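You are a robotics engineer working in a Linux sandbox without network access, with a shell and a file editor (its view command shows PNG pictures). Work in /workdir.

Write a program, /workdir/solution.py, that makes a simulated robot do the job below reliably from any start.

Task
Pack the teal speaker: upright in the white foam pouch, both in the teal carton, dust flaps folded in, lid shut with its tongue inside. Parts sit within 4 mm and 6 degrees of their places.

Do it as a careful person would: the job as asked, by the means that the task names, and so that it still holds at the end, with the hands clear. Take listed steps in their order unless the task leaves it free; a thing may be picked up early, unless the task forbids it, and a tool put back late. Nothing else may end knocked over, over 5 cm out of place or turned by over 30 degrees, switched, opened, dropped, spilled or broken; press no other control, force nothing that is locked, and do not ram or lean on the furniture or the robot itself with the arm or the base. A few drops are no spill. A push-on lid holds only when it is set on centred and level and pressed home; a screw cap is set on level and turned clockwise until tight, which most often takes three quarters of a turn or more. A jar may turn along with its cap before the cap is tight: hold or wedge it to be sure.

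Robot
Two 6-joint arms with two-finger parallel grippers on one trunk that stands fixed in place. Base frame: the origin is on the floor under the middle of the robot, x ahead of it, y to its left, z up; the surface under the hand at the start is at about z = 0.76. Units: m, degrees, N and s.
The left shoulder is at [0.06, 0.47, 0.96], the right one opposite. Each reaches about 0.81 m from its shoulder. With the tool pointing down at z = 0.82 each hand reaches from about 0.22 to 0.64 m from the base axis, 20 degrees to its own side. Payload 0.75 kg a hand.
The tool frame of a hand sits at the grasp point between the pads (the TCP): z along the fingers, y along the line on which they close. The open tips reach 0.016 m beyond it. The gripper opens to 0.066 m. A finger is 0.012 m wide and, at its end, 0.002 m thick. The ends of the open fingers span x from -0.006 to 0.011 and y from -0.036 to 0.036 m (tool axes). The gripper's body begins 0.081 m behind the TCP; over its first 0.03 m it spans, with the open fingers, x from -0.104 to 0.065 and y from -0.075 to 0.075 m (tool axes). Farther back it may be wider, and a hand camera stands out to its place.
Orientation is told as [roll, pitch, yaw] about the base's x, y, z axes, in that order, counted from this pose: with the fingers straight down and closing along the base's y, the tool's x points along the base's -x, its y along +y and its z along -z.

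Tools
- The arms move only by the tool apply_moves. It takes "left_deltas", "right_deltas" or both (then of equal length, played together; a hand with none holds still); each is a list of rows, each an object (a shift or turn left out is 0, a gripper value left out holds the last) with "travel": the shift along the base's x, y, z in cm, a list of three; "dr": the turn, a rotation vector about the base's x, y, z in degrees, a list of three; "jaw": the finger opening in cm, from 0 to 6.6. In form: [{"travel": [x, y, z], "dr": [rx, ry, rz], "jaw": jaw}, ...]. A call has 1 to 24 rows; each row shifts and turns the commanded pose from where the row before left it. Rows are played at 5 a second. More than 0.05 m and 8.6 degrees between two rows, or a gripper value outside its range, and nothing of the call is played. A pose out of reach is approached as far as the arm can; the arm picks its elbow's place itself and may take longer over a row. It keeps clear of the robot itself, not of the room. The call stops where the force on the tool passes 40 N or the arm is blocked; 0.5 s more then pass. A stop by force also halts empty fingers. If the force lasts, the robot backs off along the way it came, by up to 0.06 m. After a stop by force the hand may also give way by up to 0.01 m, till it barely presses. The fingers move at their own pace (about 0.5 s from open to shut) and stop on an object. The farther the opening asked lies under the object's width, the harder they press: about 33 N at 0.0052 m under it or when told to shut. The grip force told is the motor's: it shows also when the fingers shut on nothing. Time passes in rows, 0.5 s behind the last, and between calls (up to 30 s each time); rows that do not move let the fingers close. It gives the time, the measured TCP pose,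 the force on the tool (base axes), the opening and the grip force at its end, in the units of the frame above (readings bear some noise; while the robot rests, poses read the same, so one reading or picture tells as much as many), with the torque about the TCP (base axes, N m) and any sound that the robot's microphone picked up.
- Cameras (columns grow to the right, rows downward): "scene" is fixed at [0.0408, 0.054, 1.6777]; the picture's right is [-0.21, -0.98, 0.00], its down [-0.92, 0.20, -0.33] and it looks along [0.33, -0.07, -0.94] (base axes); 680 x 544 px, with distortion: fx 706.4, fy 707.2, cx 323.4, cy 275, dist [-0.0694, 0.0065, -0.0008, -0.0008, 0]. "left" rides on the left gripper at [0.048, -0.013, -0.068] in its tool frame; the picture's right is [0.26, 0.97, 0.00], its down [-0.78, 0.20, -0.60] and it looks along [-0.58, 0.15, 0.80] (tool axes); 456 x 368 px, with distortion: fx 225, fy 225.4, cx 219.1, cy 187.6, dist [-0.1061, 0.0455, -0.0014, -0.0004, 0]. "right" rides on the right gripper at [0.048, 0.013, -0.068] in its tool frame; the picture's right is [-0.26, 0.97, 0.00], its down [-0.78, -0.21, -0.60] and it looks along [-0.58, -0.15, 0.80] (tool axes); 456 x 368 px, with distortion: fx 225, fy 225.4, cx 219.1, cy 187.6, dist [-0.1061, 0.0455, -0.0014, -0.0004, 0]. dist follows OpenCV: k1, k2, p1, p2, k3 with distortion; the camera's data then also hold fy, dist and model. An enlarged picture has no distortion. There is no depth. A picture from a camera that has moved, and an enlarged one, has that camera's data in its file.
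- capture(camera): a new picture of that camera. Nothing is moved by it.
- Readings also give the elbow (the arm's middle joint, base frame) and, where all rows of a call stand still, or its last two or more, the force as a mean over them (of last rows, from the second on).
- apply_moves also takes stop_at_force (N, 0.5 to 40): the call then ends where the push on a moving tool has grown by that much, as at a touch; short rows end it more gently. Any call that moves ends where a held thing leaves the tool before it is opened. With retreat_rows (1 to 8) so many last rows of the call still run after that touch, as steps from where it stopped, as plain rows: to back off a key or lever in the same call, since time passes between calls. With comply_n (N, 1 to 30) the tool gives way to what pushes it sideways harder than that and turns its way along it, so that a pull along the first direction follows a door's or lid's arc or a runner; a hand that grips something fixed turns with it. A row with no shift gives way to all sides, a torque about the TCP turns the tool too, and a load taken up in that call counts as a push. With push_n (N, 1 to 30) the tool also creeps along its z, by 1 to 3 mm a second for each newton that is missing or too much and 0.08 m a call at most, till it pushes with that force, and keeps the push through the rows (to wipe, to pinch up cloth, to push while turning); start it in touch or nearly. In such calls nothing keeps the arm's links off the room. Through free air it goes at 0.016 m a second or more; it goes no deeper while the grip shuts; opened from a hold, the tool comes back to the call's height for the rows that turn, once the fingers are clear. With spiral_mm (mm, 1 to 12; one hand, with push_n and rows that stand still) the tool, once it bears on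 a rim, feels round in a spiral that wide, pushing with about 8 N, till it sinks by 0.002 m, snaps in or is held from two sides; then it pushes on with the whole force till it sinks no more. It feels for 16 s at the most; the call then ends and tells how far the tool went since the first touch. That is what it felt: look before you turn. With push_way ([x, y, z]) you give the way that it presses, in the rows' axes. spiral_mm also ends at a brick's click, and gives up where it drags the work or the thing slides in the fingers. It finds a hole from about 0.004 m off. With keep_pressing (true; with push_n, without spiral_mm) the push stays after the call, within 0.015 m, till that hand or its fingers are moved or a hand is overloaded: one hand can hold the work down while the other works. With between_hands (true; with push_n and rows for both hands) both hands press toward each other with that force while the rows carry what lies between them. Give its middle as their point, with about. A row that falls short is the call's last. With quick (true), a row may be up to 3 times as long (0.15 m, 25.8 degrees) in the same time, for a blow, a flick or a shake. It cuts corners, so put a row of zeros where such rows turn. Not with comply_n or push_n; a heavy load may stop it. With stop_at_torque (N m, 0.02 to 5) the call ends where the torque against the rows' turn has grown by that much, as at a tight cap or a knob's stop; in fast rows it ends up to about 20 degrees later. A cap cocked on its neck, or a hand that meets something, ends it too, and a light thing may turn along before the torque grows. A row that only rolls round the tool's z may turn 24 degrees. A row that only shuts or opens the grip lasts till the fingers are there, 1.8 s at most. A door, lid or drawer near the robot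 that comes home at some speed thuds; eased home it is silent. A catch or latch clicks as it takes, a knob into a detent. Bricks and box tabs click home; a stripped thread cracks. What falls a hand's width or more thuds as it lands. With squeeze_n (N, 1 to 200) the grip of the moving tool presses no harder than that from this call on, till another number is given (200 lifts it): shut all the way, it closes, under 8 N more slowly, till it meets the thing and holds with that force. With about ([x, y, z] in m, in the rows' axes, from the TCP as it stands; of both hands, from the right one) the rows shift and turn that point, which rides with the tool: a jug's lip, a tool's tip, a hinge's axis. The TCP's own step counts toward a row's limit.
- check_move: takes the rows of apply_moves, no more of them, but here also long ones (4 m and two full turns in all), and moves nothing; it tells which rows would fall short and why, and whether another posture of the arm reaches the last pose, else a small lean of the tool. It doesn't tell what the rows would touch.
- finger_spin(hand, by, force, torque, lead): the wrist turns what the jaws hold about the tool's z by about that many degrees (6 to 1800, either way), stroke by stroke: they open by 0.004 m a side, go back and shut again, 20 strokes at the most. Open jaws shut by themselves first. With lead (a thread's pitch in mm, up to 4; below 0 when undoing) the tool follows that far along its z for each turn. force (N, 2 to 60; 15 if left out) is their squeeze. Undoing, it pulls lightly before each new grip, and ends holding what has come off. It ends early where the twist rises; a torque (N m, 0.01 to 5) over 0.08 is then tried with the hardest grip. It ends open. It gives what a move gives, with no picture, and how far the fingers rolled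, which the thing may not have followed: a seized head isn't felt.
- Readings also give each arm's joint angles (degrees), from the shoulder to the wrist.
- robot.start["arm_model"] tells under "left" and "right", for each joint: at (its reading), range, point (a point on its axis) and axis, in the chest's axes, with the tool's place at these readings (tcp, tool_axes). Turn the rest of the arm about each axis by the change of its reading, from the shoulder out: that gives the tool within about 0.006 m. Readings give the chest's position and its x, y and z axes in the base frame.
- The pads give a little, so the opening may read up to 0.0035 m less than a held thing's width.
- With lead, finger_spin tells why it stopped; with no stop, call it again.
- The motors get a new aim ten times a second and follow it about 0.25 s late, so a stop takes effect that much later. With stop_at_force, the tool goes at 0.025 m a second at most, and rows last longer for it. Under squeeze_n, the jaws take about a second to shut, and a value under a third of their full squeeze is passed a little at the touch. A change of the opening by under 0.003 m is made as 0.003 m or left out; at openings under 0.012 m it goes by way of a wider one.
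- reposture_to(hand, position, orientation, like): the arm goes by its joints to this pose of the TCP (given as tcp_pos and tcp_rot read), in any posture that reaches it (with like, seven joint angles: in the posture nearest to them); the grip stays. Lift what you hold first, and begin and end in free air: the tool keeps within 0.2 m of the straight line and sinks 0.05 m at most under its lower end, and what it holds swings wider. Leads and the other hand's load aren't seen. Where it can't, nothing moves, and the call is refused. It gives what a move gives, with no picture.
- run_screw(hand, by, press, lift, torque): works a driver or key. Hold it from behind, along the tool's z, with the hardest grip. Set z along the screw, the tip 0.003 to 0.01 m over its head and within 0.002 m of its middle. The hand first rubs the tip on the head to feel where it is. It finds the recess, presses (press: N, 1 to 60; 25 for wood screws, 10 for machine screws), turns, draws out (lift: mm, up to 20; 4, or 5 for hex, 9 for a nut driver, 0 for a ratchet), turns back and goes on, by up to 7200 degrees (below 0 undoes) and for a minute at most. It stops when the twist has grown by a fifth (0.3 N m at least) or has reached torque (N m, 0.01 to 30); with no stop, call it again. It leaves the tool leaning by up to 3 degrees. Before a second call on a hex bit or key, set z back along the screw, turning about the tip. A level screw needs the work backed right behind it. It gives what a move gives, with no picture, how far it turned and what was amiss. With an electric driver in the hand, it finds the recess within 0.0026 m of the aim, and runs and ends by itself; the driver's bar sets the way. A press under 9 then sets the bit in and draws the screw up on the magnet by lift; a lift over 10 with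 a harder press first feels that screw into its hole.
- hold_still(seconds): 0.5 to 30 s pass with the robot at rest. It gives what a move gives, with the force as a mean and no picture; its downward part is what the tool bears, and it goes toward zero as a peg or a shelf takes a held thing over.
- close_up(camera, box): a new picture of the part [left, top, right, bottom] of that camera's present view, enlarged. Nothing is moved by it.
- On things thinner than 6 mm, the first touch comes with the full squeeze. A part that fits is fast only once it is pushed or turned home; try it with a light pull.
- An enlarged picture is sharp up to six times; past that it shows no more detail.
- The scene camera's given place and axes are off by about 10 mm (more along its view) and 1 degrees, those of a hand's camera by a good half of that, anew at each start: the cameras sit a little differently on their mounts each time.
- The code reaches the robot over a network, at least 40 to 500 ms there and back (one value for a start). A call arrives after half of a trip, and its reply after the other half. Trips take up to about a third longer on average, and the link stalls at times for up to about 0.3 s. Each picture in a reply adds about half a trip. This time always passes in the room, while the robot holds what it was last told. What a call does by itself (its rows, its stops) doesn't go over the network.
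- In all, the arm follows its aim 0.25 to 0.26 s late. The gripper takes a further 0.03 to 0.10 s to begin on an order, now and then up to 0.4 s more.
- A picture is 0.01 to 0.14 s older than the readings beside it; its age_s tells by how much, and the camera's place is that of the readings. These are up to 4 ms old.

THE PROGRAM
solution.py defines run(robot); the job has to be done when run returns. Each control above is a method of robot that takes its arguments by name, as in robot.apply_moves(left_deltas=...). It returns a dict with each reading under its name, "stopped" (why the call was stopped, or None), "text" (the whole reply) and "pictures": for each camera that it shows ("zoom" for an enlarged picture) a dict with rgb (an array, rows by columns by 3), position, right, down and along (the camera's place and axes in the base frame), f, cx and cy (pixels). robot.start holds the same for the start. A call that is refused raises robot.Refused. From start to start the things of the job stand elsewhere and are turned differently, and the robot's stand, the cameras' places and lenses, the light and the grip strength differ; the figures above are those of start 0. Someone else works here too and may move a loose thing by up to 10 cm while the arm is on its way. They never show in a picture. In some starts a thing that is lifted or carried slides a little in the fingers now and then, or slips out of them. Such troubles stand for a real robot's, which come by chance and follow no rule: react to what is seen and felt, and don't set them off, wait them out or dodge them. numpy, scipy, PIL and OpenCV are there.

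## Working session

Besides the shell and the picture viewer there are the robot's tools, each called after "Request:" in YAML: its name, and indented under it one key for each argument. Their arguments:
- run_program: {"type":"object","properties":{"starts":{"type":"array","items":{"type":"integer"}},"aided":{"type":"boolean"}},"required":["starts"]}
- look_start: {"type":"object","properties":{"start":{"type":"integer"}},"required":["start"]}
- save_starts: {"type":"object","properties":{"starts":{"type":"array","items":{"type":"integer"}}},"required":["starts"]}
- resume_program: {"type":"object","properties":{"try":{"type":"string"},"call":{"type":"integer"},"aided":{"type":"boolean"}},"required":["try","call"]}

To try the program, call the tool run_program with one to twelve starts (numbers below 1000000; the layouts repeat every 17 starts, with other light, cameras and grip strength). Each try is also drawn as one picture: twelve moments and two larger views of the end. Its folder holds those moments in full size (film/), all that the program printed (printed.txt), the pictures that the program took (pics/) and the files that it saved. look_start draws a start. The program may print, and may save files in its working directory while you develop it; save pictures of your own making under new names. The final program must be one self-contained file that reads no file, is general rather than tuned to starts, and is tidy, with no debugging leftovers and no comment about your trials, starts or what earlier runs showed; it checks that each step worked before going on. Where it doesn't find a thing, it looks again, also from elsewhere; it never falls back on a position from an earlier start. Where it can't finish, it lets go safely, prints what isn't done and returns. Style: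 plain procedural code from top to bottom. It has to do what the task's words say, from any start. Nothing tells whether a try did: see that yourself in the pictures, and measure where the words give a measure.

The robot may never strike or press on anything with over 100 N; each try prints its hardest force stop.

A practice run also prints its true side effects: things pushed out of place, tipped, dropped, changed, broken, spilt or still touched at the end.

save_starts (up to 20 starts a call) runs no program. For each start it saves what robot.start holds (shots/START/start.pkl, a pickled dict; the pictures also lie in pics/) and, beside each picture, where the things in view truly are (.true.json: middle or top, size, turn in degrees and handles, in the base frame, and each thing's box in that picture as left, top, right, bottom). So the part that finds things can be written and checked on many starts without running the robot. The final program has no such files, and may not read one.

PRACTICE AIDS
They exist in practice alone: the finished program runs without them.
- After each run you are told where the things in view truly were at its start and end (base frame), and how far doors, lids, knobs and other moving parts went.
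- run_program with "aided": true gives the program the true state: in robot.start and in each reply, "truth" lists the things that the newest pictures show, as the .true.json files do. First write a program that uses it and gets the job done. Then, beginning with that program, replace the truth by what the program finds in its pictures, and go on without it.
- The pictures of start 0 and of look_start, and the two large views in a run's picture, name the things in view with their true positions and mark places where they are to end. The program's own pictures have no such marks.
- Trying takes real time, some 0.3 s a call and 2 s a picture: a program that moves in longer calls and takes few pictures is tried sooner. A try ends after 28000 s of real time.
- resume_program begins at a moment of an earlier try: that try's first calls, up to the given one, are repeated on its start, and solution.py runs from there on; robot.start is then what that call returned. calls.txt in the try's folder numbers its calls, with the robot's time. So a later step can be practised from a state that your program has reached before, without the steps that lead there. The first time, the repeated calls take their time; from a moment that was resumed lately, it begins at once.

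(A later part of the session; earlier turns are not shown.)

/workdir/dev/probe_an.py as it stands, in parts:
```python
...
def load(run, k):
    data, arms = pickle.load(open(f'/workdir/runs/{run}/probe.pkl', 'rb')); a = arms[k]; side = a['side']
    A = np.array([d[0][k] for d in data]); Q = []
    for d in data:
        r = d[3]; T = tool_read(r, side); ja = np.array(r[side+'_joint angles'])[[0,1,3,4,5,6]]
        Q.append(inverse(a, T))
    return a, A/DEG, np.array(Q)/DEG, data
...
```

```bash
cd /workdir && cat dev/dbg.py dev/exp.py; echo ------; cat runs/020_start5/solution.py; echo ------; cat runs/021_start5/solution.py; echo -----; ls runs/020_start5 runs/020_start5/pics | head -60
```

```text
"""Development wrapper: logs truth, calls and fit overlays of main.py."""
import sys, time, pickle, os; sys.path.insert(0, '/workdir')
import numpy as np, cv2
import main as m
from main import *
from PIL import Image
np.set_printoptions(precision=2, suppress=True, linewidth=200)
S = dict(truth={}, n=0, calls=0, out=open('dbg.txt', 'w'), t0=time.time(), fits=[])
NAMES = {'teal carton': 'carton', 'white foam pouch': 'pouch', 'teal speaker': 'speaker', 'left teal dust flap': 'f+', 'right teal dust flap': 'f-', 'teal carton lid': 'lid', 'tongue of the teal carton': 'tongue'}
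def log(*a):
    print(f"[{S['calls']}]", *a, file=S['out'], flush=True)
def note(r):
    for t in r.get('truth') or []:
        if t['name'] in NAMES: S['truth'][NAMES[t['name']]] = t
def state(short=False):
    o = []
    for n, t in sorted(S['truth'].items()):
        if short and n not in ('pouch', 'speaker'): continue
        o.append(f"{n} {t['now']}" if 'now' in t else f"{n[:3]} {np.round(np.array(t['centre'])*1000).astype(int).tolist()} {t.get('yaw')} t{t.get('tilt')}")
    return ' '.join(o)
def true_pose(n):
    t = S['truth'][n]; return frame(rz(t['yaw']*DEG), [*t['centre'][:2], t['centre'][2]-t['size'][2]/2])
def six(T): x = to_six(T); return np.r_[x[:3]*1000, x[3:]/DEG]
class Proxy:
    def __init__(s, robot): s.r = robot; s.start = robot.start; s.Refused = robot.Refused; note(robot.start)
    def __getattr__(s, k):
        f = getattr(s.r, k)
        def call(**kw):
            r = f(**kw); S['calls'] += 1; note(r); S['clock'] = r.get('clock', S.get('clock', 0))
            extra = [l for l in r['text'].split('\n') if l and not l.startswith(('left_', 'right_', 'chest', 'clock', 'taken', 'left joints', 'right joints', 'truth')) and 'times;' not in l]
            if r.get('stopped') or extra: log('  !', k, r.get('stopped'), ' | '.join(extra)[:300])
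            return r
        return call
def overlay(pic, mesh, T, others, q, use=None):
    e = m.outline(mesh, T, others); img = pic['rgb'].copy()
    for p, s in zip(pixels(pic, apply(T, e['P'])), is_strong(e)):
        if np.abs(p).max() < 3000: cv2.circle(img, tuple(np.round(p*16).astype(int)), 16, (255, 0, 0) if s else (0, 0, 255), -1, cv2.LINE_AA, 4)
    cv2.putText(img, f"{S['n']} c{S['calls']} q{q:.2f}", (4, 16), 0, 0.55, (255, 255, 0), 2)
    Image.fromarray(img).save(f"fit_{S['n']:03d}.jpg", quality=85); S['n'] += 1
_fit = m.fit
def fit(pic, mesh, T, others=(), *a, **k):
    U, q = _fit(pic, mesh, T, others, *a, **k); overlay(pic, mesh, U, others, q); S['q'] = q
    return U, q
m.fit = fit
def wrap(name, before=None, after=None):
    f = getattr(m, name)
    def g(*a, **k):
        x = before(*a, **k) if before else None
        try: r = f(*a, **k)
        except Trouble as e: log('FAIL', name, e, 'fit', S['n']-1, S.get('q')); raise
        if after: after(x, r, *a, **k)
        return r
    setattr(m, name, g); globals()[name] = g
def clock(): return S.get('clock', 0)
def after_look(before, r, arm, things, name, *a, **k):
    T = hand(arm) @ arm['mount'] @ r[1]
    log('look', arm['side'][0], name, 'fit', S['n']-1, f"q{S['q']:.2f}", 'change', six(inv(before) @ things[name]['pose'])[[0, 1, 2, 5]].round(1), 'tilt', (T[:2, 2]/DEG).round(1),
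        *(('vs truth', ((things[name]['pose']-true_pose(name))[:3, 3]*1000).round(1)) if name in S['truth'] else ()))
wrap('look', lambda arm, things, name, *a, **k: things[name]['pose'], after_look)
wrap('find_fingers', None, lambda x, r, arm: log('fingers', arm['side'][0], f'q{r[1]:.2f}', six(inv(arm['given']) @ r[0])))
wrap('find_in_scene', None, lambda x, r, robot, pic, thing: log('scene', thing['name'], f"q{S.get('q', 0):.2f}", None if r is None else six(r)[[0, 1, 5]].round()))
err = lambda arm, H, point: ((apply(hand(arm), point)-apply(H, point))*1000).round(1)
def before_settle(arm, H, point, **k): S['settle'] = (H, point, [err(arm, H, point)])
def after_settle(x, r, arm, H, point, **k): log('  settle', *S.pop('settle')[2], 'turn', six(inv(H) @ hand(arm))[3:].round(1))
wrap('settle', before_settle, after_settle)
wrap('drive', None, lambda x, r, arm, *a, **k: 'settle' in S and S['settle'][2].append(err(arm, *S['settle'][:2])))
wrap('set_jaw', None, lambda x, r, arm, gap, **k: log('  jaw', gap, k, arm['gap'], r.get(arm['side']+'_finger_force')))
wrap('lower', None, lambda x, r, arm, above, H, point: log('  lower', err(arm, H, point)))
wrap('measure_hold', lambda arm: arm['hold'], lambda x, r, arm: log('hold', 'fit', S['n']-1, f"q{S['q']:.2f}", 'gap', arm['gap'], 'change', six(inv(x @ shift(z=0.08)) @ arm['hold'] @ shift(z=0.08)).round(1), 'tips', (apply(inv(arm['hold']), TIP)*1000).round(1), state(True)))
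wrap('next_move', None, lambda x, r, *a: log('== move', r[0], r[1]['side'], 'pitch', round(tilt_of(frame(DOWN) @ r[2])/DEG), r[3] if isinstance(r[3], str) else six(r[3])[[0, 1, 5]].round(), f't={clock()} real={time.time()-S["t0"]:.0f}'))
def checkpoint(arms, things, area=None, *a):
    pickle.dump(([{k: v for k, v in arm.items() if k != 'robot'} for arm in arms], things, area, S['truth']), open(f"ck_{S['calls']}.pkl", 'wb'))
    log('checkpoint', S['calls'], state(), f't={clock()} real={time.time()-S["t0"]:.0f}')
def restore(robot, run, call):
    arms, things, area, truth = pickle.load(open(f'/workdir/runs/{run}/ck_{call}.pkl', 'rb'))
    S['calls'] = call; S['truth'] = truth; robot = Proxy(robot)
    for arm in arms:
        arm['robot'] = robot
        if 'sag' not in arm: arm['sag'] = arm['lead']-arm['way']*PLAY
    return robot, arms, things, area
wrap('carry_next', None, lambda x, r, *a: checkpoint(*a))
from dbg import *
class X:
    def __init__(s, robot, run='012_start5', call=156):
        s.robot, s.arms, s.things, s.area = restore(robot, run, call); s.arm = s.arms[0]; s.carton = s.things['carton']
    def see(s, tag, H=None, tip=TIP):
        s.robot.capture(camera='left'); t = S['truth']
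        log(tag, f't={clock()}', None if H is None else err(s.arm, H, tip), 'F', S.get('F'), 'car', (np.array(t['carton']['centre'])*1000).round(), t['carton']['yaw'], 't', t['carton'].get('tilt'), [t[k]['now'] for k in ('f+', 'f-', 'lid', 'tongue')])
    def poses_for(s, hinge, way, gap):
        arm = s.arm; hinge, best = s.carton['pose'] @ hinge, (np.inf, None)
        for flip, side in zip(FLIPS, (-1, 1)):
            poses = [leaned(arm, hinge @ frame(flip[:3, :3] @ DOWN, p) @ frame(p=-TIP-[0, side*gap/2, 0]), TIP, 25 * DEG) for p in way]
            if all(H is not None for H in poses):
                best = min(best, (np.abs([joints_for(arm, H)[5] for H in poses]).max(), poses), key=lambda e: e[0])
        return best[1]
    def play(s, poses, n, tag):
        for idx in np.array_split(np.arange(len(poses)), n):
            r = drive(s.arm, [joints_for(s.arm, poses[i]) for i in idx], touching=True); S['F'] = r['left_force']; s.see(tag, poses[idx[-1]])
    def up(s, h=OVER_ALL): move(s.arm, [lifted(s.arm, hand(s.arm), h)]); s.see('up')
    def flaps(s):
        arm = s.arm
        for part in (0, 1):
            poses = s.poses_for(HINGES[part], stroke(FLAP_LENGTH, 135*DEG, 0), 0.036)
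            move(arm, [lifted(arm, hand(arm), OVER_ALL), lifted(arm, poses[0], OVER_ALL), poses[0]], jaw=0.036)
            settle(arm, poses[0], TIP, within=0.002)
            drive(arm, [joints_for(arm, H) for H in poses[1:]], touching=True)
        s.up(0.16)
def slanted(p, az, lean, gap_side=0):
    return frame(rz(az+np.pi) @ ry(-lean) @ DOWN, p) @ frame(p=-TIP)
def arc(r, a): return np.array([0, LID_HINGE[0]+r*np.cos(a)-0.005*np.sin(a), LID_HINGE[1]+r*np.sin(a)+0.005*np.cos(a)])
def apex(a): return np.array([0, LID_HINGE[0]+LID_LENGTH*np.cos(a), LID_HINGE[1]+LID_LENGTH*np.sin(a)])
------
import sys; sys.path.insert(0, '/workdir/dev')
from exp import *
def run(robot):
    x = X(robot); L, R = x.arms; carton = x.carton; robot = x.robot
    def folds(*f): carton['folds'] = np.array(f)*DEG; shape(carton, carton_mesh(carton['folds'])); carton['mesh'] = dict(carton['mesh'], E=carton['shell']['E'])
    now = lambda k: S['truth'][k]['now']
    folds(133, 133, 152.5, 100)
    view_from_above(L, x.things, 'carton')
    place = frame(rz(0), [0.35, 0.10, TABLE])
    def vertical(p): return min((frame(f[:3, :3] @ DOWN, p) @ frame(p=-TIP) for f in FLIPS), key=lambda g: abs(joints_for(L, carton['pose'] @ g)[5]))
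    grip = vertical([0, 0.03425, 0.103])
    over = lambda z: within_reach(L, shift(z=z) @ carton['pose'] @ grip, TIP, 25*DEG)
    move(L, [over(0.025)], jaw=0.026); settle(L, over(0.025), TIP); move(L, [over(0)], step=0.012)
    set_jaw(L, 0, squeeze_n=20)
    move(L, [over(0.012), shift(z=0.012) @ place @ grip], step=0.012)
    move(L, [shift(z=-0.001) @ place @ grip], step=0.008, touching=True)
    carton['pose'] = levelled(hand(L) @ inv(grip), 0); carton['touches'] += 1
    set_jaw(L, 0.02); move(L, [shift(z=0.04) @ hand(L)], step=0.015, squeeze_n=200)
    view_from_above(L, x.things, 'carton'); log(state()); CL = carton['pose']
    grip = vertical(apex(152.5*DEG) + [0, 0, 0.002])
    move(L, [over(0.03)], jaw=0.036); settle(L, over(0.03), TIP); move(L, [over(0.002)], step=0.012); settle(L, over(0), TIP, below=0.002); x.see('at tongue', over(0)); log(tilt_of(hand(L) @ frame(DOWN))/DEG)
    set_jaw(L, 0, squeeze_n=15); x.see('pinched'); robot.hold_still(seconds=4); x.see('held')
    set_jaw(L, 0.036); x.see('open'); x.up(); assert now('tongue') < 88
    x.flaps()
    poses = x.poses_for(HINGES[2], stroke(LID_LENGTH+0.004, (now('lid')-2)*DEG, 84*DEG), WIDE)
    move(L, [lifted(L, poses[0], OVER_ALL+0.01), shift(y=-0.008, z=0.03) @ poses[0], shift(y=-0.008) @ poses[0]], jaw=WIDE)
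    drive(L, [joints_for(L, H) for H in poses[1:]], touching=True); x.see('prefold'); x.up(0.22); assert now('lid') < 110
    folds(42, 42, now('lid'), now('tongue'))
    hold = lambda z, y=0.015: CL @ slanted([0, y, 0.1205+z], 90*DEG, 60*DEG)
    move(L, [hold(0.06, 0.10)], jaw=0.062)
    try: look(L, x.things, 'carton'); CL = carton['pose']
    except Trouble: pass
    CR = CL; push = lambda a, r=0.052: CR @ slanted(arc(r, a*DEG), -90*DEG, 60*DEG)
    move(R, [shift(y=-0.07, z=0.02) @ push(115)])
    try: look(R, x.things, 'carton'); CR = carton['pose']
    except Trouble: pass
    pickle.dump((CL, CR), open('poses.pkl', 'wb'))
    move(L, [hold(0.03)], step=0.015); settle(L, hold(0.03), TIP, within=0.002)
    move(L, [hold(0)], step=0.012, touching=True); x.see('hold', hold(0))
    move(R, [push(115)], jaw=0.0); settle(R, push(115), TIP, within=0.002)
    def go(a, b):
        r = drive(R, [joints_for(R, push(u)) for u in np.linspace(a, b, int(abs(a-b)/4)+2)[1:]], touching=True); S['F'] = r['right_force']
        x.see(f'push {b} {err(R, push(b), TIP)}')
    go(115, 48)
    move(L, [hold(0.008, 0.05), hold(0.008, 0.07)], step=0.015); x.see('released')
    go(48, 20); checkpoint(x.arms, x.things)
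    corner = TIP - [0.005, 0, 0]
    tuck = lambda y, z=0.1225: CL @ slanted([0, y+0.0025, z-0.0043], 90*DEG, 60*DEG)
    move(L, [tuck(0.047)], step=0.01); settle(L, tuck(0.047), TIP, below=0.001); x.see('before', tuck(0.047))
    for y in np.arange(0.040, 0.022, -0.0015):
        drive(L, [joints_for(L, tuck(y))], touching=True, rest=1); x.see(f'tuck {y*1000:.1f}', tuck(y))
        if now('tongue') > 97.5: break
    at = 20
    while now('lid') > 10.5 and at > 4:
        go(at, at-3); at -= 3
    move(L, [tuck(0.06)], step=0.01); x.see('away')
    go(at, -3); robot.hold_still(seconds=1)
    move(R, [shift(z=0.06) @ hand(R)]); x.see('end'); robot.hold_still(seconds=10); x.see('later')
    checkpoint(x.arms, x.things)
------
import sys; sys.path.insert(0, '/workdir/dev')
from exp import *
def run(robot):
    x = X(robot, '020_start5', 215); L, R = x.arms; robot = x.robot
    CL, CR = pickle.load(open('/workdir/runs/020_start5/poses.pkl', 'rb'))
    now = lambda k: S['truth'][k]['now']
    push = lambda a, r=0.052: CR @ slanted(arc(r, a*DEG), -90*DEG, 60*DEG)
    def go(a, b):
        r = drive(R, [joints_for(R, push(u)) for u in np.linspace(a, b, int(abs(a-b)/4)+2)[1:]], touching=True); S['F'] = r['right_force']
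        x.see(f'push {b} {err(R, push(b), TIP)}')
    tuck = lambda y, z: CL @ slanted([0, y+0.005+0.0025, z-0.0043], 90*DEG, 60*DEG)
    z = 0.131
    move(L, [tuck(0.044, z)], step=0.01); settle(L, tuck(0.044, z), TIP, below=0.003, within=0.0015); x.see('before', tuck(0.044, z))
    for y in np.arange(0.035, 0.024, -0.0012):
        drive(L, [joints_for(L, tuck(y, z))], touching=True, rest=1); x.see(f'tuck {y*1000:.1f}', tuck(y, z))
        if now('tongue') > 99: break
    at = 20
    while now('lid') > 11.5 and at > 8:
        z = max(z-0.0025, 0.126); y += 0.0005
        drive(L, [joints_for(L, tuck(y, z))], touching=True)
        go(at, at-2.5); at -= 2.5
    move(L, [tuck(0.06, z)], step=0.01); x.see('away')
    go(at, 4); go(4, -3); robot.hold_still(seconds=1)
    move(R, [shift(z=0.06) @ hand(R)]); x.see('end')
    for _ in range(3): robot.hold_still(seconds=10); x.see('later')
    checkpoint(x.arms, x.things)
-----
runs/020_start5:
calls.txt
ck_215.pkl
ck_268.pkl
dbg.txt
film
film.png
fit_000.jpg
fit_001.jpg
fit_002.jpg
fit_003.jpg
fit_004.jpg
pics
poses.pkl
printed.txt
solution.py

runs/020_start5/pics:
190_zoom.json
190_zoom.png
192_zoom.json
192_zoom.png
203_zoom.json
203_zoom.png
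208_left.json
208_left.png
211_left.json
211_left.png
213_left.json
213_left.png
215_left.json
215_left.png
217_left.json
217_left.png
231_left.json
231_left.png
234_left.json
234_left.png
236_left.json
236_left.png
240_zoom.json
240_zoom.png
241_zoom.json
241_zoom.png
243_zoom.json
243_zoom.png
247_left.json
247_left.png
251_left.json
251_left.png
253_left.json
253_left.png
255_left.json
255_left.png
261_left.json
261_left.png
263_left.json
263_left.png
265_left.json
265_left.png
```

```bash
cd /workdir && ls start0/pics shots/5 shots/5/pics; python3 - <<'E'
import json
t=json.load(open('shots/5/pics/000_scene.true.json'))
print(json.dumps(t,indent=0)[:5000].replace('\n',' '))
E
cat runs/026_start5/solution.py; cat runs/026_start5/dbg.txt; cat runs/020_start5/dbg.txt | cut -c1-220
```

```text
shots/5:
pics
start.pkl

shots/5/pics:
000_left.json
000_left.png
000_left.true.json
000_right.json
000_right.png
000_right.true.json
000_scene.json
000_scene.png
000_scene.true.json

start0/pics:
000_left.json
000_left.png
000_right.json
000_right.png
000_scene.json
000_scene.png
{ "time_s": 0.0, "things": [ { "name": "teal carton", "centre": [ 0.398, 0.143, 0.819 ], "size": [ 0.113, 0.07, 0.118 ], "yaw": 32.0, "tilt": 0, "foot_top_z": [ 0.76, 0.877 ], "box": [ 255, 176, 334, 300 ] }, { "name": "white foam pouch", "centre": [ 0.481, -0.149, 0.805 ], "size": [ 0.101, 0.062, 0.09 ], "yaw": -92.0, "tilt": 0, "foot_top_z": [ 0.76, 0.85 ], "box": [ 456, 312, 542, 417 ] }, { "name": "teal speaker", "centre": [ 0.348, -0.042, 0.808 ], "size": [ 0.087, 0.052, 0.096 ], "yaw": 95.0, "tilt": 0, "foot_top_z": [ 0.76, 0.856 ], "box": [ 321, 323, 383, 410 ] }, { "name": "left teal dust flap", "centre": [ 0.456, 0.177, 0.889 ], "handles": [ [ 0.463, 0.183, 0.899 ] ], "moves": "turns", "axis":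 [ -0.53, 0.85, 0.0 ], "pivot": [ 0.445, 0.172, 0.876 ], "now": 132.0, "shut_open": [ 0.0, 90.0 ], "box": [ 288, 152, 338, 191 ] }, { "name": "right teal dust flap", "centre": [ 0.342, 0.106, 0.889 ], "handles": [ [ 0.333, 0.103, 0.899 ] ], "moves": "turns", "axis": [ 0.53, -0.85, 0.0 ], "pivot": [ 0.35, 0.114, 0.876 ], "now": 132.0, "shut_open": [ 0.0, 90.0 ], "box": [ 256, 247, 305, 271 ] }, { "name": "tongue of the teal carton", "centre": [ 0.44, 0.076, 0.926 ], "moves": "turns", "axis": [ -0.85, -0.53, 0.0 ], "pivot": [ 0.443, 0.071, 0.921 ], "now": 100.0, "shut_open": [ 90.0, 0.0 ], "box": [ 339, 181, 375, 257 ] }, { "name": "teal carton lid", "centre": [ 0.429, 0.093, 0.899 ], "handles": [ [ 0.439, 0.076, 0.916 ] ], "moves": "turns", "axis": [ 0.85, 0.53, 0.0 ], "pivot": [ 0.416, 0.114, 0.878 ], "now": 140.1, "shut_open": [ 0.0, 90.0 ], "box": [ 306, 183, 375, 264 ] }, { "name": "power key", "centre": [ 0.612, -0.064, 0.846 ], "handles": [ [ 0.612, -0.064, 0.848 ] ], "moves": "slides", "axis": [ 0.0, 0.0, -1.0 ], "now": -0.0, "shut_open": [ 0.0, 0.002 ], "box": [ 517, 242, 528, 254 ] }, { "name": "volume knob", "centre": [ 0.613, -0.037, 0.85 ], "handles": [ [ 0.613, -0.037, 0.851 ] ], "moves": "turns", "axis": [ 0.0, 0.0, -1.0 ], "pivot": [ 0.613, -0.037, 0.845 ], "now": 60.0, "shut_open": [ 0.0, 120.0 ], "box": [ 502, 223, 518, 239 ] }, { "name": "volume knob", "centre": [ 0.615, -0.157, 0.85 ], "handles": [ [ 0.615, -0.157, 0.851 ] ], "moves": "turns", "axis": [ 0.0, 0.0, -1.0 ], "pivot": [ 0.615, -0.157, 0.845 ], "now": 60.0, "shut_open": [ 0.0, 120.0 ], "box": [ 566, 286, 586, 304 ] }, { "name": "volume knob", "centre": [ 0.604, 0.083, 0.85 ], "handles": [ [ 0.604, 0.083, 0.851 ] ], "moves": "turns", "axis": [ 0.0, 0.0, -1.0 ], "pivot": [ 0.604, 0.083, 0.845 ],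 "now": 60.0, "shut_open": [ 0.0, 120.0 ], "box": [ 433, 167, 450, 183 ] }, { "name": "carrying strap", "centre": [ 0.605, -0.106, 0.809 ], "moves": "turns", "axis": [ -0.99, 0.1, 0.0 ], "pivot": [ 0.605, -0.104, 0.834 ], "now": -0.0, "shut_open": [ 0.0, 180.0 ], "box": [ 526, 277, 541, 294 ] }, { "name": "power key", "centre": [ 0.617, -0.184, 0.846 ], "handles": [ [ 0.617, -0.184, 0.848 ] ], "moves": "slides", "axis": [ 0.0, 0.0, -1.0 ], "now": -0.0, "shut_open": [ 0.0, 0.002 ], "box": [ 585, 304, 598, 317 ] }, { "name": "portable speaker", "centre": [ 0.61, -0.061, 0.802 ], "size": [ 0.09, 0.052, 0.085 ], "yaw": -96.0, "tilt": 0, "foot_top_z": [ 0.76, 0.845 ], "box": [ 488, 217, 550, 303 ] }, { "name": "right dust flap", "centre": [ 0.671, 0.268, 0.894 ], "handles": [ [ 0.67, 0.268, 0.907 ] ], "moves": "turns", "axis": [ -1.0, -0.02, 0.0 ], "pivot": [ 0.67, 0.268, 0.876 ], "now": 90.0, "shut_open": [ 0.0, 90.0 ], "box": [ 373, 29, 408, 69 ] }, { "name": "power key", "centre": [ 0.607, 0.056, 0.846 ], "handles": [ [ 0.607, 0.056, 0.848 ] ], "moves": "slides", "axis": [ 0.0, 0.0, -1.0 ], "now": -0.0, "shut_open": [ 0.0, 0.002 ], "box": [ 450, 183, 463, 194 ] } ] }
import sys; sys.path.insert(0, '/workdir/dev')
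from exp import *
def run(robot):
    x = X(robot, '017_start5', 223); L, R = x.arms; robot = x.robot
    CL, CR = pickle.load(open('/workdir/runs/017_start5/poses.pkl', 'rb'))
    push = lambda a, r=0.048, dz=0: shift(z=dz) @ CR @ slanted(arc(r, a*DEG), -90*DEG, 60*DEG)
    def way(ps, **k): r = drive(R, [joints_for(R, H) for H in ps], touching=True, **k); S['F'] = r['right_force']
    def go(a, b, step=6): way([push(u) for u in np.linspace(a, b, int(abs(a-b)/step)+2)[1:]])
    move(R, [push(50)])
    go(50, -3); robot.hold_still(seconds=3); go(-3, 50); x.see('slow')
    way([push(20), push(-8)]); go(-8, 50); x.see('fast')
    go(50, 12); way([push(a) for a in (0, 14)*12]); way([push(a) for a in (0, 14)*12]); go(12, 50); x.see('jiggled')
    go(50, 12); x.see('at 12'); robot.hold_still(seconds=20); go(12, -3); robot.hold_still(seconds=3); go(-3, 50); x.see('staged')
    go(50, -3); way([push(0, r, -0.003) for r in np.linspace(0.048, 0.004, 8)]); way([push(0, 0.004, -dz) for dz in np.linspace(0.003, 0.03, 5)], rest=10); x.see('hinge')
    way([shift(x=u) @ push(0, 0.004, -0.012) for u in (0, 0.01, 0.02, 0.01, 0, -0.01, -0.02, -0.01, 0)]); x.see('rubbed')
    way([push(0, 0.004, dz) for dz in (0, 0.02, 0.04)]); x.see('after hinge')
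    checkpoint(x.arms, x.things)
[225]   ! apply_moves None heard: thud
[228] slow t=414.9 None F [5.0, 7.5, -2.8] car [374.  64. 819.] 1.0 t 0 [5.2, 5.2, 30.3, 100.5]
[229]   ! apply_moves None heard: thud, thud, thud
[231] fast t=419.7 None F [6.0, 9.1, -3.1] car [374.  64. 819.] 1.0 t 0 [5.2, 5.2, 30.2, 100.5]
[236] jiggled t=436.3 None F [4.8, 7.1, -3.9] car [374.  64. 819.] 1.0 t 0 [5.2, 5.2, 30.2, 100.5]
[238] at 12 t=439.2 None F [-5.5, -6.6, 3.4] car [374.  64. 819.] 1.0 t 0 [1.7, 1.7, 7.8, 100.5]
[240]   ! apply_moves None heard: thud
[243] staged t=468.8 None F [5.9, 7.9, -2.9] car [374.  64. 819.] 1.0 t 0 [5.2, 5.2, 30.2, 100.5]
[244]   ! apply_moves None heard: thud
[247] hinge t=478.4 None F [-3.2, -3.6, 19.4] car [374.  64. 819.] 1.0 t 0 [0.6, 0.6, -0.0, 100.5]
[249] rubbed t=481.7 None F [-4.6, -4.2, 8.9] car [374.  64. 819.] 1.0 t 0 [0.6, 0.6, -0.0, 100.5]
[251] after hinge t=483.8 None F [0.0, -0.9, -3.7] car [374.  64. 819.] 1.0 t 0 [5.2, 5.2, 30.4, 100.5]
[251] checkpoint 251 car [374, 64, 819] 1.0 t0 f+ 5.2 f- 5.2 lid 30.4 pou [371, 65, 809] -2.0 t0 spe [370, 65, 816] -3.0 t0 tongue 100.5 t=483.8 real=411
[158] look l carton fit 0 q0.97 change [-1.1 -0.   1.5  0.1] tilt [-0.1  1. ] vs truth [-11.6  -4.5   0.1]
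[160]   settle [-1.8  2.  -0.7] [-0.2 -0.2 -1.8] turn [0.4 0.1 0.3]
[162]   jaw 0 {'squeeze_n': 20} 0.0006 23.3
[165]   jaw 0.02 {} 0.0204 0.1
[168] look l carton fit 1 q0.98 change [0.4 0.6 0.  0.1] tilt [0.1 0.8] vs truth [-11.4  -3.9  -0.1]
[168] car [362, 104, 819] 1.0 t0 f+ 133.2 f- 133.0 lid 152.2 pou [360, 104, 809] -2.0 t0 spe [358, 105, 816] -3.0 t0 tongue 100.4
[170]   settle [-2.1  1.9 -2.6] [-0.1  0.2 -2.4] turn [-0.  -0.5 -0.1]
[172]   settle [1.5 0.3 2.1] [-0.3  0.3 -1.1] turn [-0.2  0.1  0.1]
[173] at tongue t=319.7 [-0.3  0.3 -1.1] F None car [362. 104. 819.] 1.0 t 0 [133.2, 133.0, 152.2, 100.4]
[173] 0.2249365590864088
[174]   ! apply_moves None heard: thud
[174]   jaw 0 {'squeeze_n': 15} 0.0008 12.1
[175] pinched t=322.6 None F None car [362. 105. 819.] 0.0 t 0 [133.2, 133.0, 154.3, 63.8]
[177] held t=328.1 None F None car [362. 105. 819.] 0.0 t 0 [133.2, 133.1, 153.9, 63.4]
[178]   jaw 0.036 {} 0.0358 0.1
[179] open t=330.2 None F None car [362. 105. 819.] 0.0 t 0 [133.2, 133.1, 153.9, 80.0]
[181] up t=332.6 None F None car [362. 105. 819.] 0.0 t 0 [133.2, 133.1, 153.9, 80.0]
[187]   settle [0.2 0.1 1.2] [-1.3 -2.4  0.3] [-0.8  0.6  1.4] [-0.8 -0.   1.8] [ 2.5 -1.4  2.2] [ 0.2  1.4 -2. ] turn [ 0.3  0.2 -0.2]
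[188]   ! apply_moves None heard: thud
[190]   settle [ 0.8 -0.3  2.1] [-0.  -0.9  1.1] turn [-0.2 -0.4 -0. ]
[191]   ! apply_moves None heard: thud
[193] up t=361.1 None F None car [362. 105. 819.] 0.0 t 0 [42.7, 42.3, 154.1, 80.5]
[196] prefold t=371.8 None F None car [362. 106. 819.] 1.0 t 0 [43.0, 42.6, 85.9, 81.1]
[198] up t=374.1 None F None car [362. 106. 819.] 1.0 t 0 [43.1, 42.7, 105.4, 81.2]
[202] FAIL look the carton is not where it was seen before fit 3 0.6331360946745562
[204] look r carton fit 4 q0.69 change [9.2 2.4 0.2 2.4] tilt [ 0.  -1.7] vs truth [-2.2 -3.5  0.1]
[206]   settle [-3.4 -0.2 -5.5] [0.4 0.6 0.4] turn [-0.2  0.1  0.4]
[207]   ! apply_moves None heard: thud
[208] hold t=394.8 [-0.3  1.7 -0. ] F None car [362. 106. 819.] 1.0 t 0 [-0.0, 1.6, 105.7, 81.2]
[209]   settle [-0.7 -1.3 -3.1] turn [-0.2  0.3  0.2]
[211] push 48 [ 0.9  1.1 -1.4] t=401.6 None F [-5.9, -8.4, 0.4] car [362. 106. 819.] 1.0 t 0 [-0.0, 1.4, 51.8, 81.6]
[213] released t=404.8 None F [-5.9, -8.4, 0.4] car [362. 106. 819.] 1.0 t 0 [10.2, 10.2, 51.4, 81.8]
[215] push 20 [ 0.4  0.8 -2.1] t=408.1 None F [-4.4, -6.6, 1.7] car [362. 106. 819.] 1.0 t 0 [3.3, 3.3, 18.5, 81.9]
[215] checkpoint 215 car [362, 106, 819] 1.0 t0 f+ 3.3 f- 3.3 lid 18.5 pou [359, 106, 809] -1.0 t0 spe [358, 106, 816] -2.0 t0 tongue 81.9 t=408.1 real=430
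[220]   settle [-2.2 -0.4 -1.9] [ 1.6  0.2 -1.2] [-1.2 -0.3  2.8] [-0.5 -0.6 -1.6] [ 0.3 -0.1  1.5] turn [-0.   0.1  0.3]
[221] before t=415.8 [ 0.3 -0.1  1.5] F [-4.4, -6.6, 1.7] car [362. 106. 819.] 1.0 t 0 [3.3, 3.3, 18.5, 82.2]
[223] tuck 40.0 t=417.7 [-0.7  0.8 -2.9] F [-4.4, -6.6, 1.7] car [362. 106. 819.] 1.0 t 0 [3.3, 3.3, 18.5, 82.3]
[225] tuck 38.5 t=419.6 [ 0.4  0.8 -2.2] F [-4.4, -6.6, 1.7] car [362. 107. 819.] 1.0 t 0 [3.4, 3.4, 19.3, 85.0]
[227] tuck 37.0 t=421.6 [ 0.6  2.2 -1.8] F [-4.4, -6.6, 1.7] car [363. 107. 819.] 0.0 t 0 [3.5, 3.5, 19.7, 86.2]
[229] tuck 35.5 t=423.4 [ 0.6  3.3 -1.9] F [-4.4, -6.6, 1.7] car [363. 107. 819.] 0.0 t 0 [3.5, 3.5, 20.1, 88.3]
[231] tuck 34.0 t=425.3 [ 0.9  3.9 -2.1] F [-4.4, -6.6, 1.7] car [363. 107. 819.] 0.0 t 0 [3.5, 3.5, 20.1, 89.6]
[233] tuck 32.5 t=427.2 [ 1.2  4.7 -2.1] F [-4.4, -6.6, 1.7] car [363. 106. 819.] 0.0 t 0 [3.5, 3.5, 20.1, 89.8]
[235] tuck 31.0 t=429.0 [ 2.1  5.4 -2. ] F [-4.4, -6.6, 1.7] car [364. 105. 819.] 1.0 t 0 [3.5, 3.5, 20.1, 89.8]
[237] tuck 29.5 t=430.9 [ 2.6  6.  -2.2] F [-4.4, -6.6, 1.7] car [365. 105. 819.] 1.0 t 0 [3.5, 3.5, 20.1, 89.7]
[239] tuck 28.0 t=432.8 [ 3.   6.8 -2.2] F [-4.4, -6.6, 1.7] car [365. 104. 819.] 1.0 t 0 [3.5, 3.5, 20.1, 89.8]
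[241] tuck 26.5 t=434.7 [ 3.7  7.  -2.2] F [-4.4, -6.6, 1.7] car [366. 103. 819.] 1.0 t 0 [3.5, 3.5, 20.0, 90.0]
[243] tuck 25.0 t=436.5 [ 4.4  7.5 -2.2] F [-4.4, -6.6, 1.7] car [367. 102. 819.] 1.0 t 0 [3.5, 3.5, 20.0, 90.0]
[245] tuck 23.5 t=438.4 [ 5.2  8.1 -2.1] F [-4.4, -6.6, 1.7] car [367. 101. 819.] 1.0 t 0 [3.5, 3.5, 20.0, 90.1]
[247] tuck 22.0 t=440.3 [ 5.8  8.8 -1.9] F [-4.4, -6.6, 1.7] car [368. 100. 819.] 1.0 t 0 [3.5, 3.5, 20.0, 90.0]
[249] push 17 [ 6.4 -0.2  4.1] t=442.0 None F [6.0, 5.5, 0.2] car [368.  99. 819.] 1.0 t 0 [3.5, 3.5, 20.0, 89.7]
[251] push 14 [ 6.7 -0.9  6.5] t=443.6 None F [2.6, -3.0, 8.5] car [369.  99. 819.] 1.0 t 0 [3.5, 3.5, 19.9, 89.8]
[253] push 11 [ 6.9 -1.7  8.9] t=445.3 None F [-4.2, -9.1, 9.0] car [369.  99. 819.] 1.0 t 0 [3.5, 3.5, 19.8, 89.8]
[255] push 8 [ 8.1 -0.3 12.6] t=447.3 None F [-4.2, -11.9, 8.5] car [369.  99. 819.] 1.0 t 0 [3.5, 3.5, 19.8, 90.0]
[257] push 5 [ 8.2 -0.6 15.1] t=449.0 None F [1.0, -3.9, 11.2] car [369.  99. 819.] 1.0 t 0 [3.5, 3.5, 19.8, 90.1]
[259] push 2 [ 8.5 -0.6 16.6] t=450.7 None F [-4.6, -9.3, 12.5] car [369.  99. 819.] 1.0 t 0 [3.3, 3.3, 18.3, 87.7]
[260]   ! apply_moves None heard: thud, thud, thud
[261] away t=453.2 None F [-4.6, -9.3, 12.5] car [368.  98. 819.] 2.0 t 0 [0.6, 0.6, -0.0, 0.5]
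[263] push -3 [-0.4  1.4  3.8] t=455.1 None F [-0.1, -1.2, 5.4] car [368.  98. 819.] 2.0 t 0 [0.6, 0.6, -0.0, 0.5]
[266] end t=459.5 None F [-0.1, -1.2, 5.4] car [368.  98. 819.] 2.0 t 0 [3.9, 3.9, 22.5, 18.7]
[268] later t=470.9 None F [-0.1, -1.2, 5.4] car [368.  98. 819.] 2.0 t 0 [3.9, 3.9, 22.5, 18.7]
[268] checkpoint 268 car [368, 98, 819] 2.0 t0 f+ 3.9 f- 3.9 lid 22.5 pou [366, 97, 809] 0.0 t0 spe [364, 97, 816] -2.0 t0 tongue 18.7 t=470.9 real=745
```

View /workdir/start0/pics/000_scene.png

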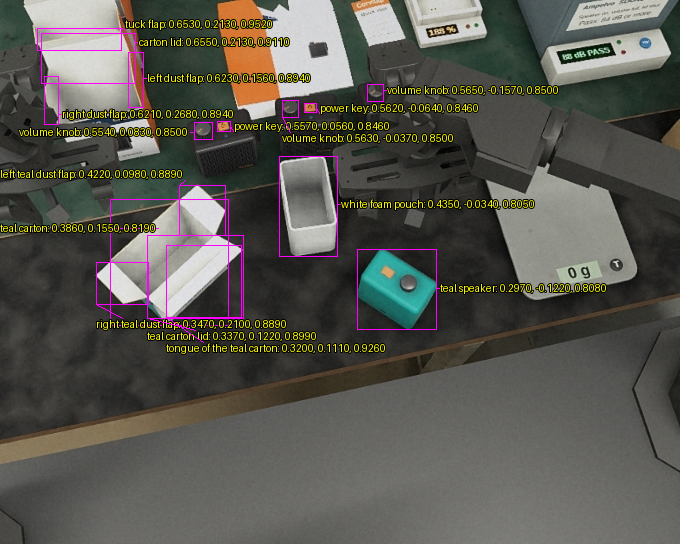

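```bash
cd /workdir && for r in 021 023 024 025 019; do echo == $r; cat runs/${r}_start5/dbg.txt | sed -e 's/None//g; s/car \[[^]]*\]//' | cut -c1-170; done; cat runs/023_start5/solution.py
```

```text
== 021
[217]   settle [-1.9 -0.  -2.5] [ 0.2  0.3 -2.9] turn [-0.3  0.7 -0.2]
[218] before t=411.7 [ 0.2  0.3 -2.9] F   1.0 t 0 [3.3, 3.3, 18.6, 82.0]
[220] tuck 35.0 t=413.5 [-1.3 -0.3 -0.6] F   1.0 t 0 [3.3, 3.3, 18.6, 82.1]
[222] tuck 33.8 t=415.4 [-0.1 -0.5 -0.1] F   1.0 t 0 [3.3, 3.3, 18.5, 89.5]
[224] tuck 32.6 t=417.3 [-0.6  0.5  0. ] F   1.0 t 0 [3.3, 3.3, 18.5, 91.3]
[226] tuck 31.4 t=419.2 [ 0.4 -0.1 -0.5] F   1.0 t 0 [3.3, 3.3, 18.5, 110.0]
[229] push 17.5 [0.  1.6 0.1] t=422.1  F [2.7, 3.0, -2.4]  1.0 t 0 [3.2, 3.2, 18.2, 98.0]
[232] push 15.0 [0.8 1.8 3.3] t=424.9  F [4.7, 5.9, -1.9]  1.0 t 0 [3.4, 3.4, 19.0, 98.3]
[235] push 12.5 [-0.8  0.1 -5.5] t=427.7  F [-3.0, -3.9, 2.4]  1.0 t 0 [1.5, 1.5, 6.0, 92.5]
[237] away t=430.2  F [-3.0, -3.9, 2.4]  1.0 t 0 [1.4, 1.4, 5.5, 92.3]
[239] push 4 [ 0.1  1.2 -1.7] t=432.2  F [-3.9, -5.6, 3.1]  1.0 t 0 [0.8, 0.8, 1.3, 91.6]
[240]   ! apply_moves  heard: thud
[241] push -3 [-1.7  1.5  3.5] t=434.1  F [-5.6, -6.0, 6.0]  1.0 t 0 [0.6, 0.6, -0.0, 91.5]
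[244] end t=438.5  F [-5.6, -6.0, 6.0]  1.0 t 0 [4.0, 4.0, 22.8, 92.2]
[246] later t=450.0  F [-5.6, -6.0, 6.0]  1.0 t 0 [4.0, 4.0, 22.8, 92.2]
[248] later t=461.5  F [-5.6, -6.0, 6.0]  1.0 t 0 [4.0, 4.0, 22.8, 92.2]
[250] later t=473.0  F [-5.6, -6.0, 6.0]  1.0 t 0 [4.0, 4.0, 22.8, 92.2]
[250] checkpoint 250  1.0 t0 f+ 4.0 f- 4.0 lid 22.8 pou [360, 106, 809] -1.0 t0 spe [358, 106, 816] -3.0 t0 tongue 92.2 t=473.0 real=739
== 023
[217] push 62 t=411.2  F [6.1, 9.3, -1.8]  1.0 t 0 [10.1, 10.1, 51.1, 82.0]
[219] push 20 t=414.3  F [-6.1, -8.0, 2.7]  1.0 t 0 [3.2, 3.2, 17.9, 82.1]
[222] push 62 t=438.3  F [5.9, 9.0, -1.9]  1.0 t 0 [7.6, 7.6, 42.0, 82.8]
[223]   ! apply_moves  heard: thud
[224] push -3 t=441.9  F [-3.5, -7.9, 5.7]  1.0 t 0 [0.6, 0.6, -0.0, 0.5]
[227] push 62 t=456.5  F [5.9, 9.4, -2.8]  1.0 t 0 [3.7, 3.7, 21.1, 18.1]
[229] push -3 t=460.2  F [-6.3, -7.1, 4.2]  1.0 t 0 [0.6, 0.6, -0.0, 0.4]
[231] end t=462.6  F [-6.3, -7.1, 4.2]  1.0 t 0 [3.7, 3.7, 21.1, 18.0]
== 024
[158] look l carton fit 0 q0.97 change [-1.   0.   1.6  0.1] tilt [-0.1  1. ] vs truth [-11.5  -4.4   0.2]
[159]   settle [ 0.3  2.6 -4. ] turn [-0.5  0.1 -0.3]
[161] up t=301.1  F   25.0 t 0 [133.1, 133.0, 88.9, 100.4]
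[164] shut 0 t=307.4  F   25.0 t 0 [133.2, 133.0, 46.0, 100.4]
[166]    free t=309.5  F   25.0 t 0 [133.2, 133.0, 71.8, 100.4]
[168]    wide t=312.6  F   25.0 t 0 [133.2, 133.0, 132.3, 109.4]
[171] shut 1 t=319.8  F   25.0 t 0 [133.2, 133.1, 45.7, 109.5]
[173]    free t=321.9  F   25.0 t 0 [133.2, 133.1, 71.4, 109.5]
[175]    wide t=325.1  F   25.0 t 0 [133.2, 133.1, 133.5, 109.8]
[178] shut 2 t=332.3  F   25.0 t 0 [133.2, 133.1, 45.4, 109.8]
[180]    free t=334.3  F   25.0 t 0 [133.3, 133.1, 70.8, 109.8]
[182]    wide t=337.4  F   25.0 t 0 [133.3, 133.1, 131.2, 108.5]
[185] shut 3 t=344.6  F   25.0 t 0 [133.3, 133.1, 45.5, 108.5]
[187]    free t=346.6  F   25.0 t 0 [133.3, 133.1, 70.8, 108.5]
[189]    wide t=349.7  F   25.0 t 0 [133.3, 133.2, 132.2, 108.7]
[192] shut 4 t=356.9  F   25.0 t 0 [133.3, 133.2, 46.1, 108.7]
[194]    free t=359.0  F   25.0 t 0 [133.3, 133.2, 71.3, 108.7]
[196]    wide t=362.1  F   25.0 t 0 [133.3, 133.2, 134.2, 109.6]
[199] shut 5 t=369.3  F   25.0 t 0 [133.4, 133.2, 45.0, 109.6]
[201]    free t=371.4  F   25.0 t 0 [133.4, 133.2, 70.0, 109.6]
[203]    wide t=374.5  F   25.0 t 0 [133.4, 133.2, 132.1, 110.0]
[206] shut 6 t=381.7  F   25.0 t 0 [133.4, 133.3, 46.0, 110.0]
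[208]    free t=383.8  F   25.0 t 0 [133.4, 133.3, 70.8, 110.0]
[210]    wide t=386.9  F   25.0 t 0 [133.4, 133.3, 132.7, 109.0]
[213] shut 7 t=393.9  F   25.0 t 0 [133.4, 133.3, 45.3, 109.0]
[215]    free t=396.0  F   25.0 t 0 [133.5, 133.3, 70.0, 109.0]
[217]    wide t=399.1  F   25.0 t 0 [133.5, 133.3, 133.9, 108.9]
== 025
[158] look l carton fit 0 q0.97 change [-1.   0.   1.6  0.1] tilt [-0.1  1. ] vs truth [-11.5  -4.4   0.2]
[159]   settle [-0.1  2.2 -4. ] turn [-0.5  0.3 -0.2]
[163] held 52 t=322.8  F   25.0 t 0 [133.2, 133.1, 55.0, 100.5]
[165]    free t=326.0  F   25.0 t 0 [133.2, 133.1, 80.5, 100.5]
[168] held 32 t=349.2  F   25.0 t 0 [133.3, 133.2, 36.0, 100.5]
[170]    free t=352.5  F   25.0 t 0 [133.3, 133.2, 58.8, 100.5]
[173] held 20 t=375.3  F   25.0 t 0 [133.4, 133.3, 17.2, 100.5]
[175]    free t=378.5  F   25.0 t 0 [133.4, 133.3, 41.2, 100.5]
[178] held 8 t=401.3  F   25.0 t 0 [137.0, 137.0, 6.8, 100.5]
[180]    free t=404.6  F   25.0 t 0 [137.1, 137.1, 32.6, 100.5]
[181]   ! apply_moves  heard: thud
[183] held -4 t=427.3  F   25.0 t 0 [147.8, 147.8, -0.0, 100.5]
[185]    free t=430.6  F   25.0 t 0 [147.9, 147.9, 26.8, 100.5]
[186]   ! apply_moves  heard: thud
[188] held -4 t=452.7  F   25.0 t 0 [148.4, 148.4, -0.0, 100.5]
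[190]    free t=456.1  F   25.0 t 0 [148.4, 148.4, 26.8, 100.5]
[190] checkpoint 190  25.0 t0 f+ 148.4 f- 148.4 lid 26.8 pou [355, 147, 809] 23.0 t0 spe [353, 148, 816] 21.0 t0 tongue 100.5 t=456.1 real=678
== 019
[158] look l carton fit 0 q0.97 change [-1.   0.   1.6  0.1] tilt [-0.1  1. ] vs truth [-11.5  -4.4   0.2]
[161]   settle [-1.8  1.9 -0.6] [-1.1  0.9 -1.2] [ 0.1 -0.  -0.9] turn [ 0.7 -0.2  0.1]
[163]   jaw 0 {'squeeze_n': 20} 0.0006 22.6
[166]   jaw 0.02 {} 0.0196 0.0
[169] look l carton fit 1 q0.97 change [-0.6 -0.1 -4.1 -0.5] tilt [0.2 0.8] vs truth [-11.8  -4.    0.2]
[169]  0.0 t0 f+ 133.2 f- 133.0 lid 152.7 pou [370, 65, 809] -2.0 t0 spe [369, 65, 816] -4.0 t0 tongue 100.4
[176]   settle [-9.5 16.3 -9.3] [-11.9  19.4 -33.8] [-13.5  19.8 -38.9] [-12.4  20.6 -39.8] [-12.7  21.1 -40.2] [-12.8  21.2 -40.2] [-12.9  21.2 -40.1] turn [-3.9  2.5 -0
[183]   settle [-10.6  14.7 -26.5] [ -8.9  14.4 -26.2] [ -7.7  15.1 -26.4] [ -8.1  14.8 -26.9] [ -8.8  13.5 -25.9] [ -9.1  14.9 -25.2] [ -9.1  14.1 -26.3] turn [-3.   1.8
[184] at tongue t=335.3 [ -9.1  14.1 -26.3] F   -2.0 t 1 [133.2, 133.1, 170.0, 110.0]
[185]   ! apply_moves  heard: thud
[185]   jaw 0 {'squeeze_n': 15} 0.0006 18.7
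[186] pinched t=338.5  F   -2.0 t 1 [133.2, 133.1, 170.0, 79.5]
[188]   ! apply_moves  heard: thud
[188]   jaw 0.036 {} 0.0356 0.0
[189] open t=343.5  F   -1.0 t 0 [133.3, 133.1, 170.0, 94.2]
[191] up t=345.9  F   -2.0 t 0 [133.3, 133.1, 162.3, 94.4]
[194]   settle [-0.   3.7 -6.6] [-2.  -0.4 -1.9] [-0.8  0.1  0.5] turn [0.  0.6 0.5]
[195]   ! apply_moves  heard: thud
[197]   settle [-2.1  1.3 -0.5] [ 0.6 -0.4 -0.7] turn [-0.7 -0.7  0.3]
[198]   ! apply_moves  heard: thud
[200] up t=371.1  F   -1.0 t 0 [39.4, 42.7, 152.1, 95.0]
[203] prefold t=381.7  F   -1.0 t 0 [39.5, 42.8, 162.4, 95.1]
[205] up t=384.0  F   -1.0 t 0 [39.5, 42.8, 162.4, 95.1]
[209] look l carton fit 3 q0.72 change [-1.3 24.5 -1.3  0.4] tilt [-0.3  0.2] vs truth [-11.8  -0.5  -1.2]
[212] FAIL look the carton is not where it was seen before fit 5 0.5290858725761773
[214]   settle [-0.2  1.9 -3. ] [-0.3  1.1 -2.2] turn [ 0.7  0.  -0.5]
[215]   ! apply_moves  heard: thud, thud
[216] hold t=404.9 [-0.6 -0.3  1.5] F   -1.0 t 0 [-0.0, 0.0, 162.3, 95.2]
[219]   settle [-2.3 -0.3 -3.6] [ 1.1  0.  -2.7] [ 0.  0. -3.] turn [ 0.4  0.3 -0.8]
[221] push 48 [-2.4  1.  -3.6] t=414.4  F [-5.0, -8.3, 2.2]  -1.0 t 0 [-0.0, -0.0, 161.8, 95.6]
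[223] released t=417.6  F [-5.0, -8.3, 2.2]  -1.0 t 0 [31.6, 34.7, 161.7, 95.7]
[225] push 20 [-0.  -0.8 -1.7] t=420.7  F [-5.0, -9.6, 3.6]  -1.0 t 0 [31.8, 34.9, 170.0, 110.0]
[225] checkpoint 225  -1.0 t0 f+ 31.8 f- 34.9 lid 170.0 pou [370, 94, 809] -3.0 t0 spe [369, 93, 816] -5.0 t0 tongue 110.0 t=420.7 real=448
[231]   settle [-0.6  0.6 -3. ] [1.1 0.1 1.5] [ 0.1 -0.2  2.1] [-2.4  0.4 -3. ] [ 1.5 -1.2  2.1] [ 0.3 -0.3  0.3] turn [-0.1  0.1 -0. ]
[232] before t=429.7 [ 0.3 -0.3  0.3] F [-5.0, -9.6, 3.6]  -1.0 t 0 [32.1, 35.3, 170.0, 110.0]
[234] tuck 40.0 t=431.6 [-0.3  2.1 -1.8] F [-5.0, -9.6, 3.6]  -1.0 t 0 [32.2, 35.4, 169.6, 110.0]
[236] push 17 [ 1.3 -0.7 -0.2] t=433.4  F [-5.4, -10.2, 5.1]  -1.0 t 0 [32.2, 35.5, 170.0, 110.0]
[238] push 14 [ 1.9 -1.   2.4] t=435.1  F [-5.7, -11.1, 8.8]  -1.0 t 0 [32.3, 35.6, 170.0, 110.0]
[240] push 11 [ 1.8 -1.5  4.5] t=436.8  F [-8.7, -14.2, 8.6]  -1.0 t 0 [32.3, 35.6, 170.0, 110.0]
[242] push 8 [ 2.7 -1.3  6.9] t=438.6  F [-8.2, -15.4, 11.4]  -1.0 t 0 [32.4, 35.7, 170.0, 110.0]
[244] push 5 [ 3.  -1.1  9.6] t=440.3  F [-8.0, -17.5, 13.5]  -1.0 t 0 [32.4, 35.8, 170.0, 110.0]
[246] push 2 [ 5.  -0.4 13.6] t=441.9  F [-1.9, -10.4, 14.2]  -1.0 t 0 [32.5, 35.8, 170.0, 110.0]
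[248] away t=444.2  F [-1.9, -10.4, 14.2]  -1.0 t 0 [32.6, 40.6, 162.2, 107.4]
[250] push -3 [-1.6 -0.2 -1.6] t=446.1  F [0.1, -1.2, 2.9]  -1.0 t 1 [32.7, 31.6, 165.4, 107.3]
[253] end t=450.4  F [0.1, -1.2, 2.9]  -1.0 t 0 [32.8, 45.0, 162.2, 107.1]
[255] later t=461.9  F [0.1, -1.2, 2.9]  -1.0 t 0 [32.8, 45.0, 162.2, 107.1]
[255] checkpoint 255  -1.0 t0 f+ 32.8 f- 45.0 lid 162.2 pou [373, 102, 809] -4.0 t0 spe [372, 102, 816] -5.0 t0 tongue 107.1 t=461.9 real=641
import sys; sys.path.insert(0, '/workdir/dev')
from exp import *
def run(robot):
    x = X(robot, '020_start5', 215); L, R = x.arms; robot = x.robot
    CL, CR = pickle.load(open('/workdir/runs/020_start5/poses.pkl', 'rb'))
    push = lambda a, r=0.052: CR @ slanted(arc(r, a*DEG), -90*DEG, 60*DEG)
    def go(a, b):
        r = drive(R, [joints_for(R, push(u)) for u in np.linspace(a, b, int(abs(a-b)/6)+2)[1:]], touching=True); S['F'] = r['right_force']
        x.see(f'push {b}')
    go(20, 62); go(62, 20); robot.hold_still(seconds=20); go(20, 62); go(62, -3); robot.hold_still(seconds=10); go(-3, 62)
    go(62, -3); move(R, [shift(z=0.06) @ hand(R)]); x.see('end')
```

```bash
cd /workdir && python3 - <<'E'
import json,glob,collections
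d=collections.defaultdict(set)
for f in glob.glob('shots/*/pics/*.true.json'):
    for t in json.load(open(f))['things']:
        d[t['name']].add((t.get('now'),tuple(t.get('shut_open',())),tuple(t.get('size',()))))
for k,v in d.items(): print(k,sorted(v,key=str)[:5])
E
```

```text
teal carton [(None, (), (0.113, 0.07, 0.118))]
white foam pouch [(None, (), (0.101, 0.062, 0.09))]
teal speaker [(None, (), (0.087, 0.052, 0.096))]
left teal dust flap [(132.0, (0.0, 90.0), ())]
right teal dust flap [(132.0, (0.0, 90.0), ())]
teal carton lid [(140.1, (0.0, 90.0), ())]
tongue of the teal carton [(100.0, (90.0, 0.0), ())]
right dust flap [(90.0, (0.0, 90.0), ())]
volume knob [(60.0, (0.0, 120.0), ())]
tuck flap [(12.0, (90.0, 0.0), ())]
left dust flap [(90.0, (0.0, 90.0), ())]
carton lid [(90.0, (0.0, 90.0), ())]
power key [(-0.0, (0.0, 0.002), ())]
speaker carton [(None, (), (0.113, 0.07, 0.118))]
portable speaker [(None, (), (0.09, 0.052, 0.085))]
carrying strap [(-0.0, (0.0, 180.0), ())]
check scale tare button [(-0.0, (0.0, 0.002), ())]
check scale [(None, (), (0.17, 0.22, 0.018))]
```

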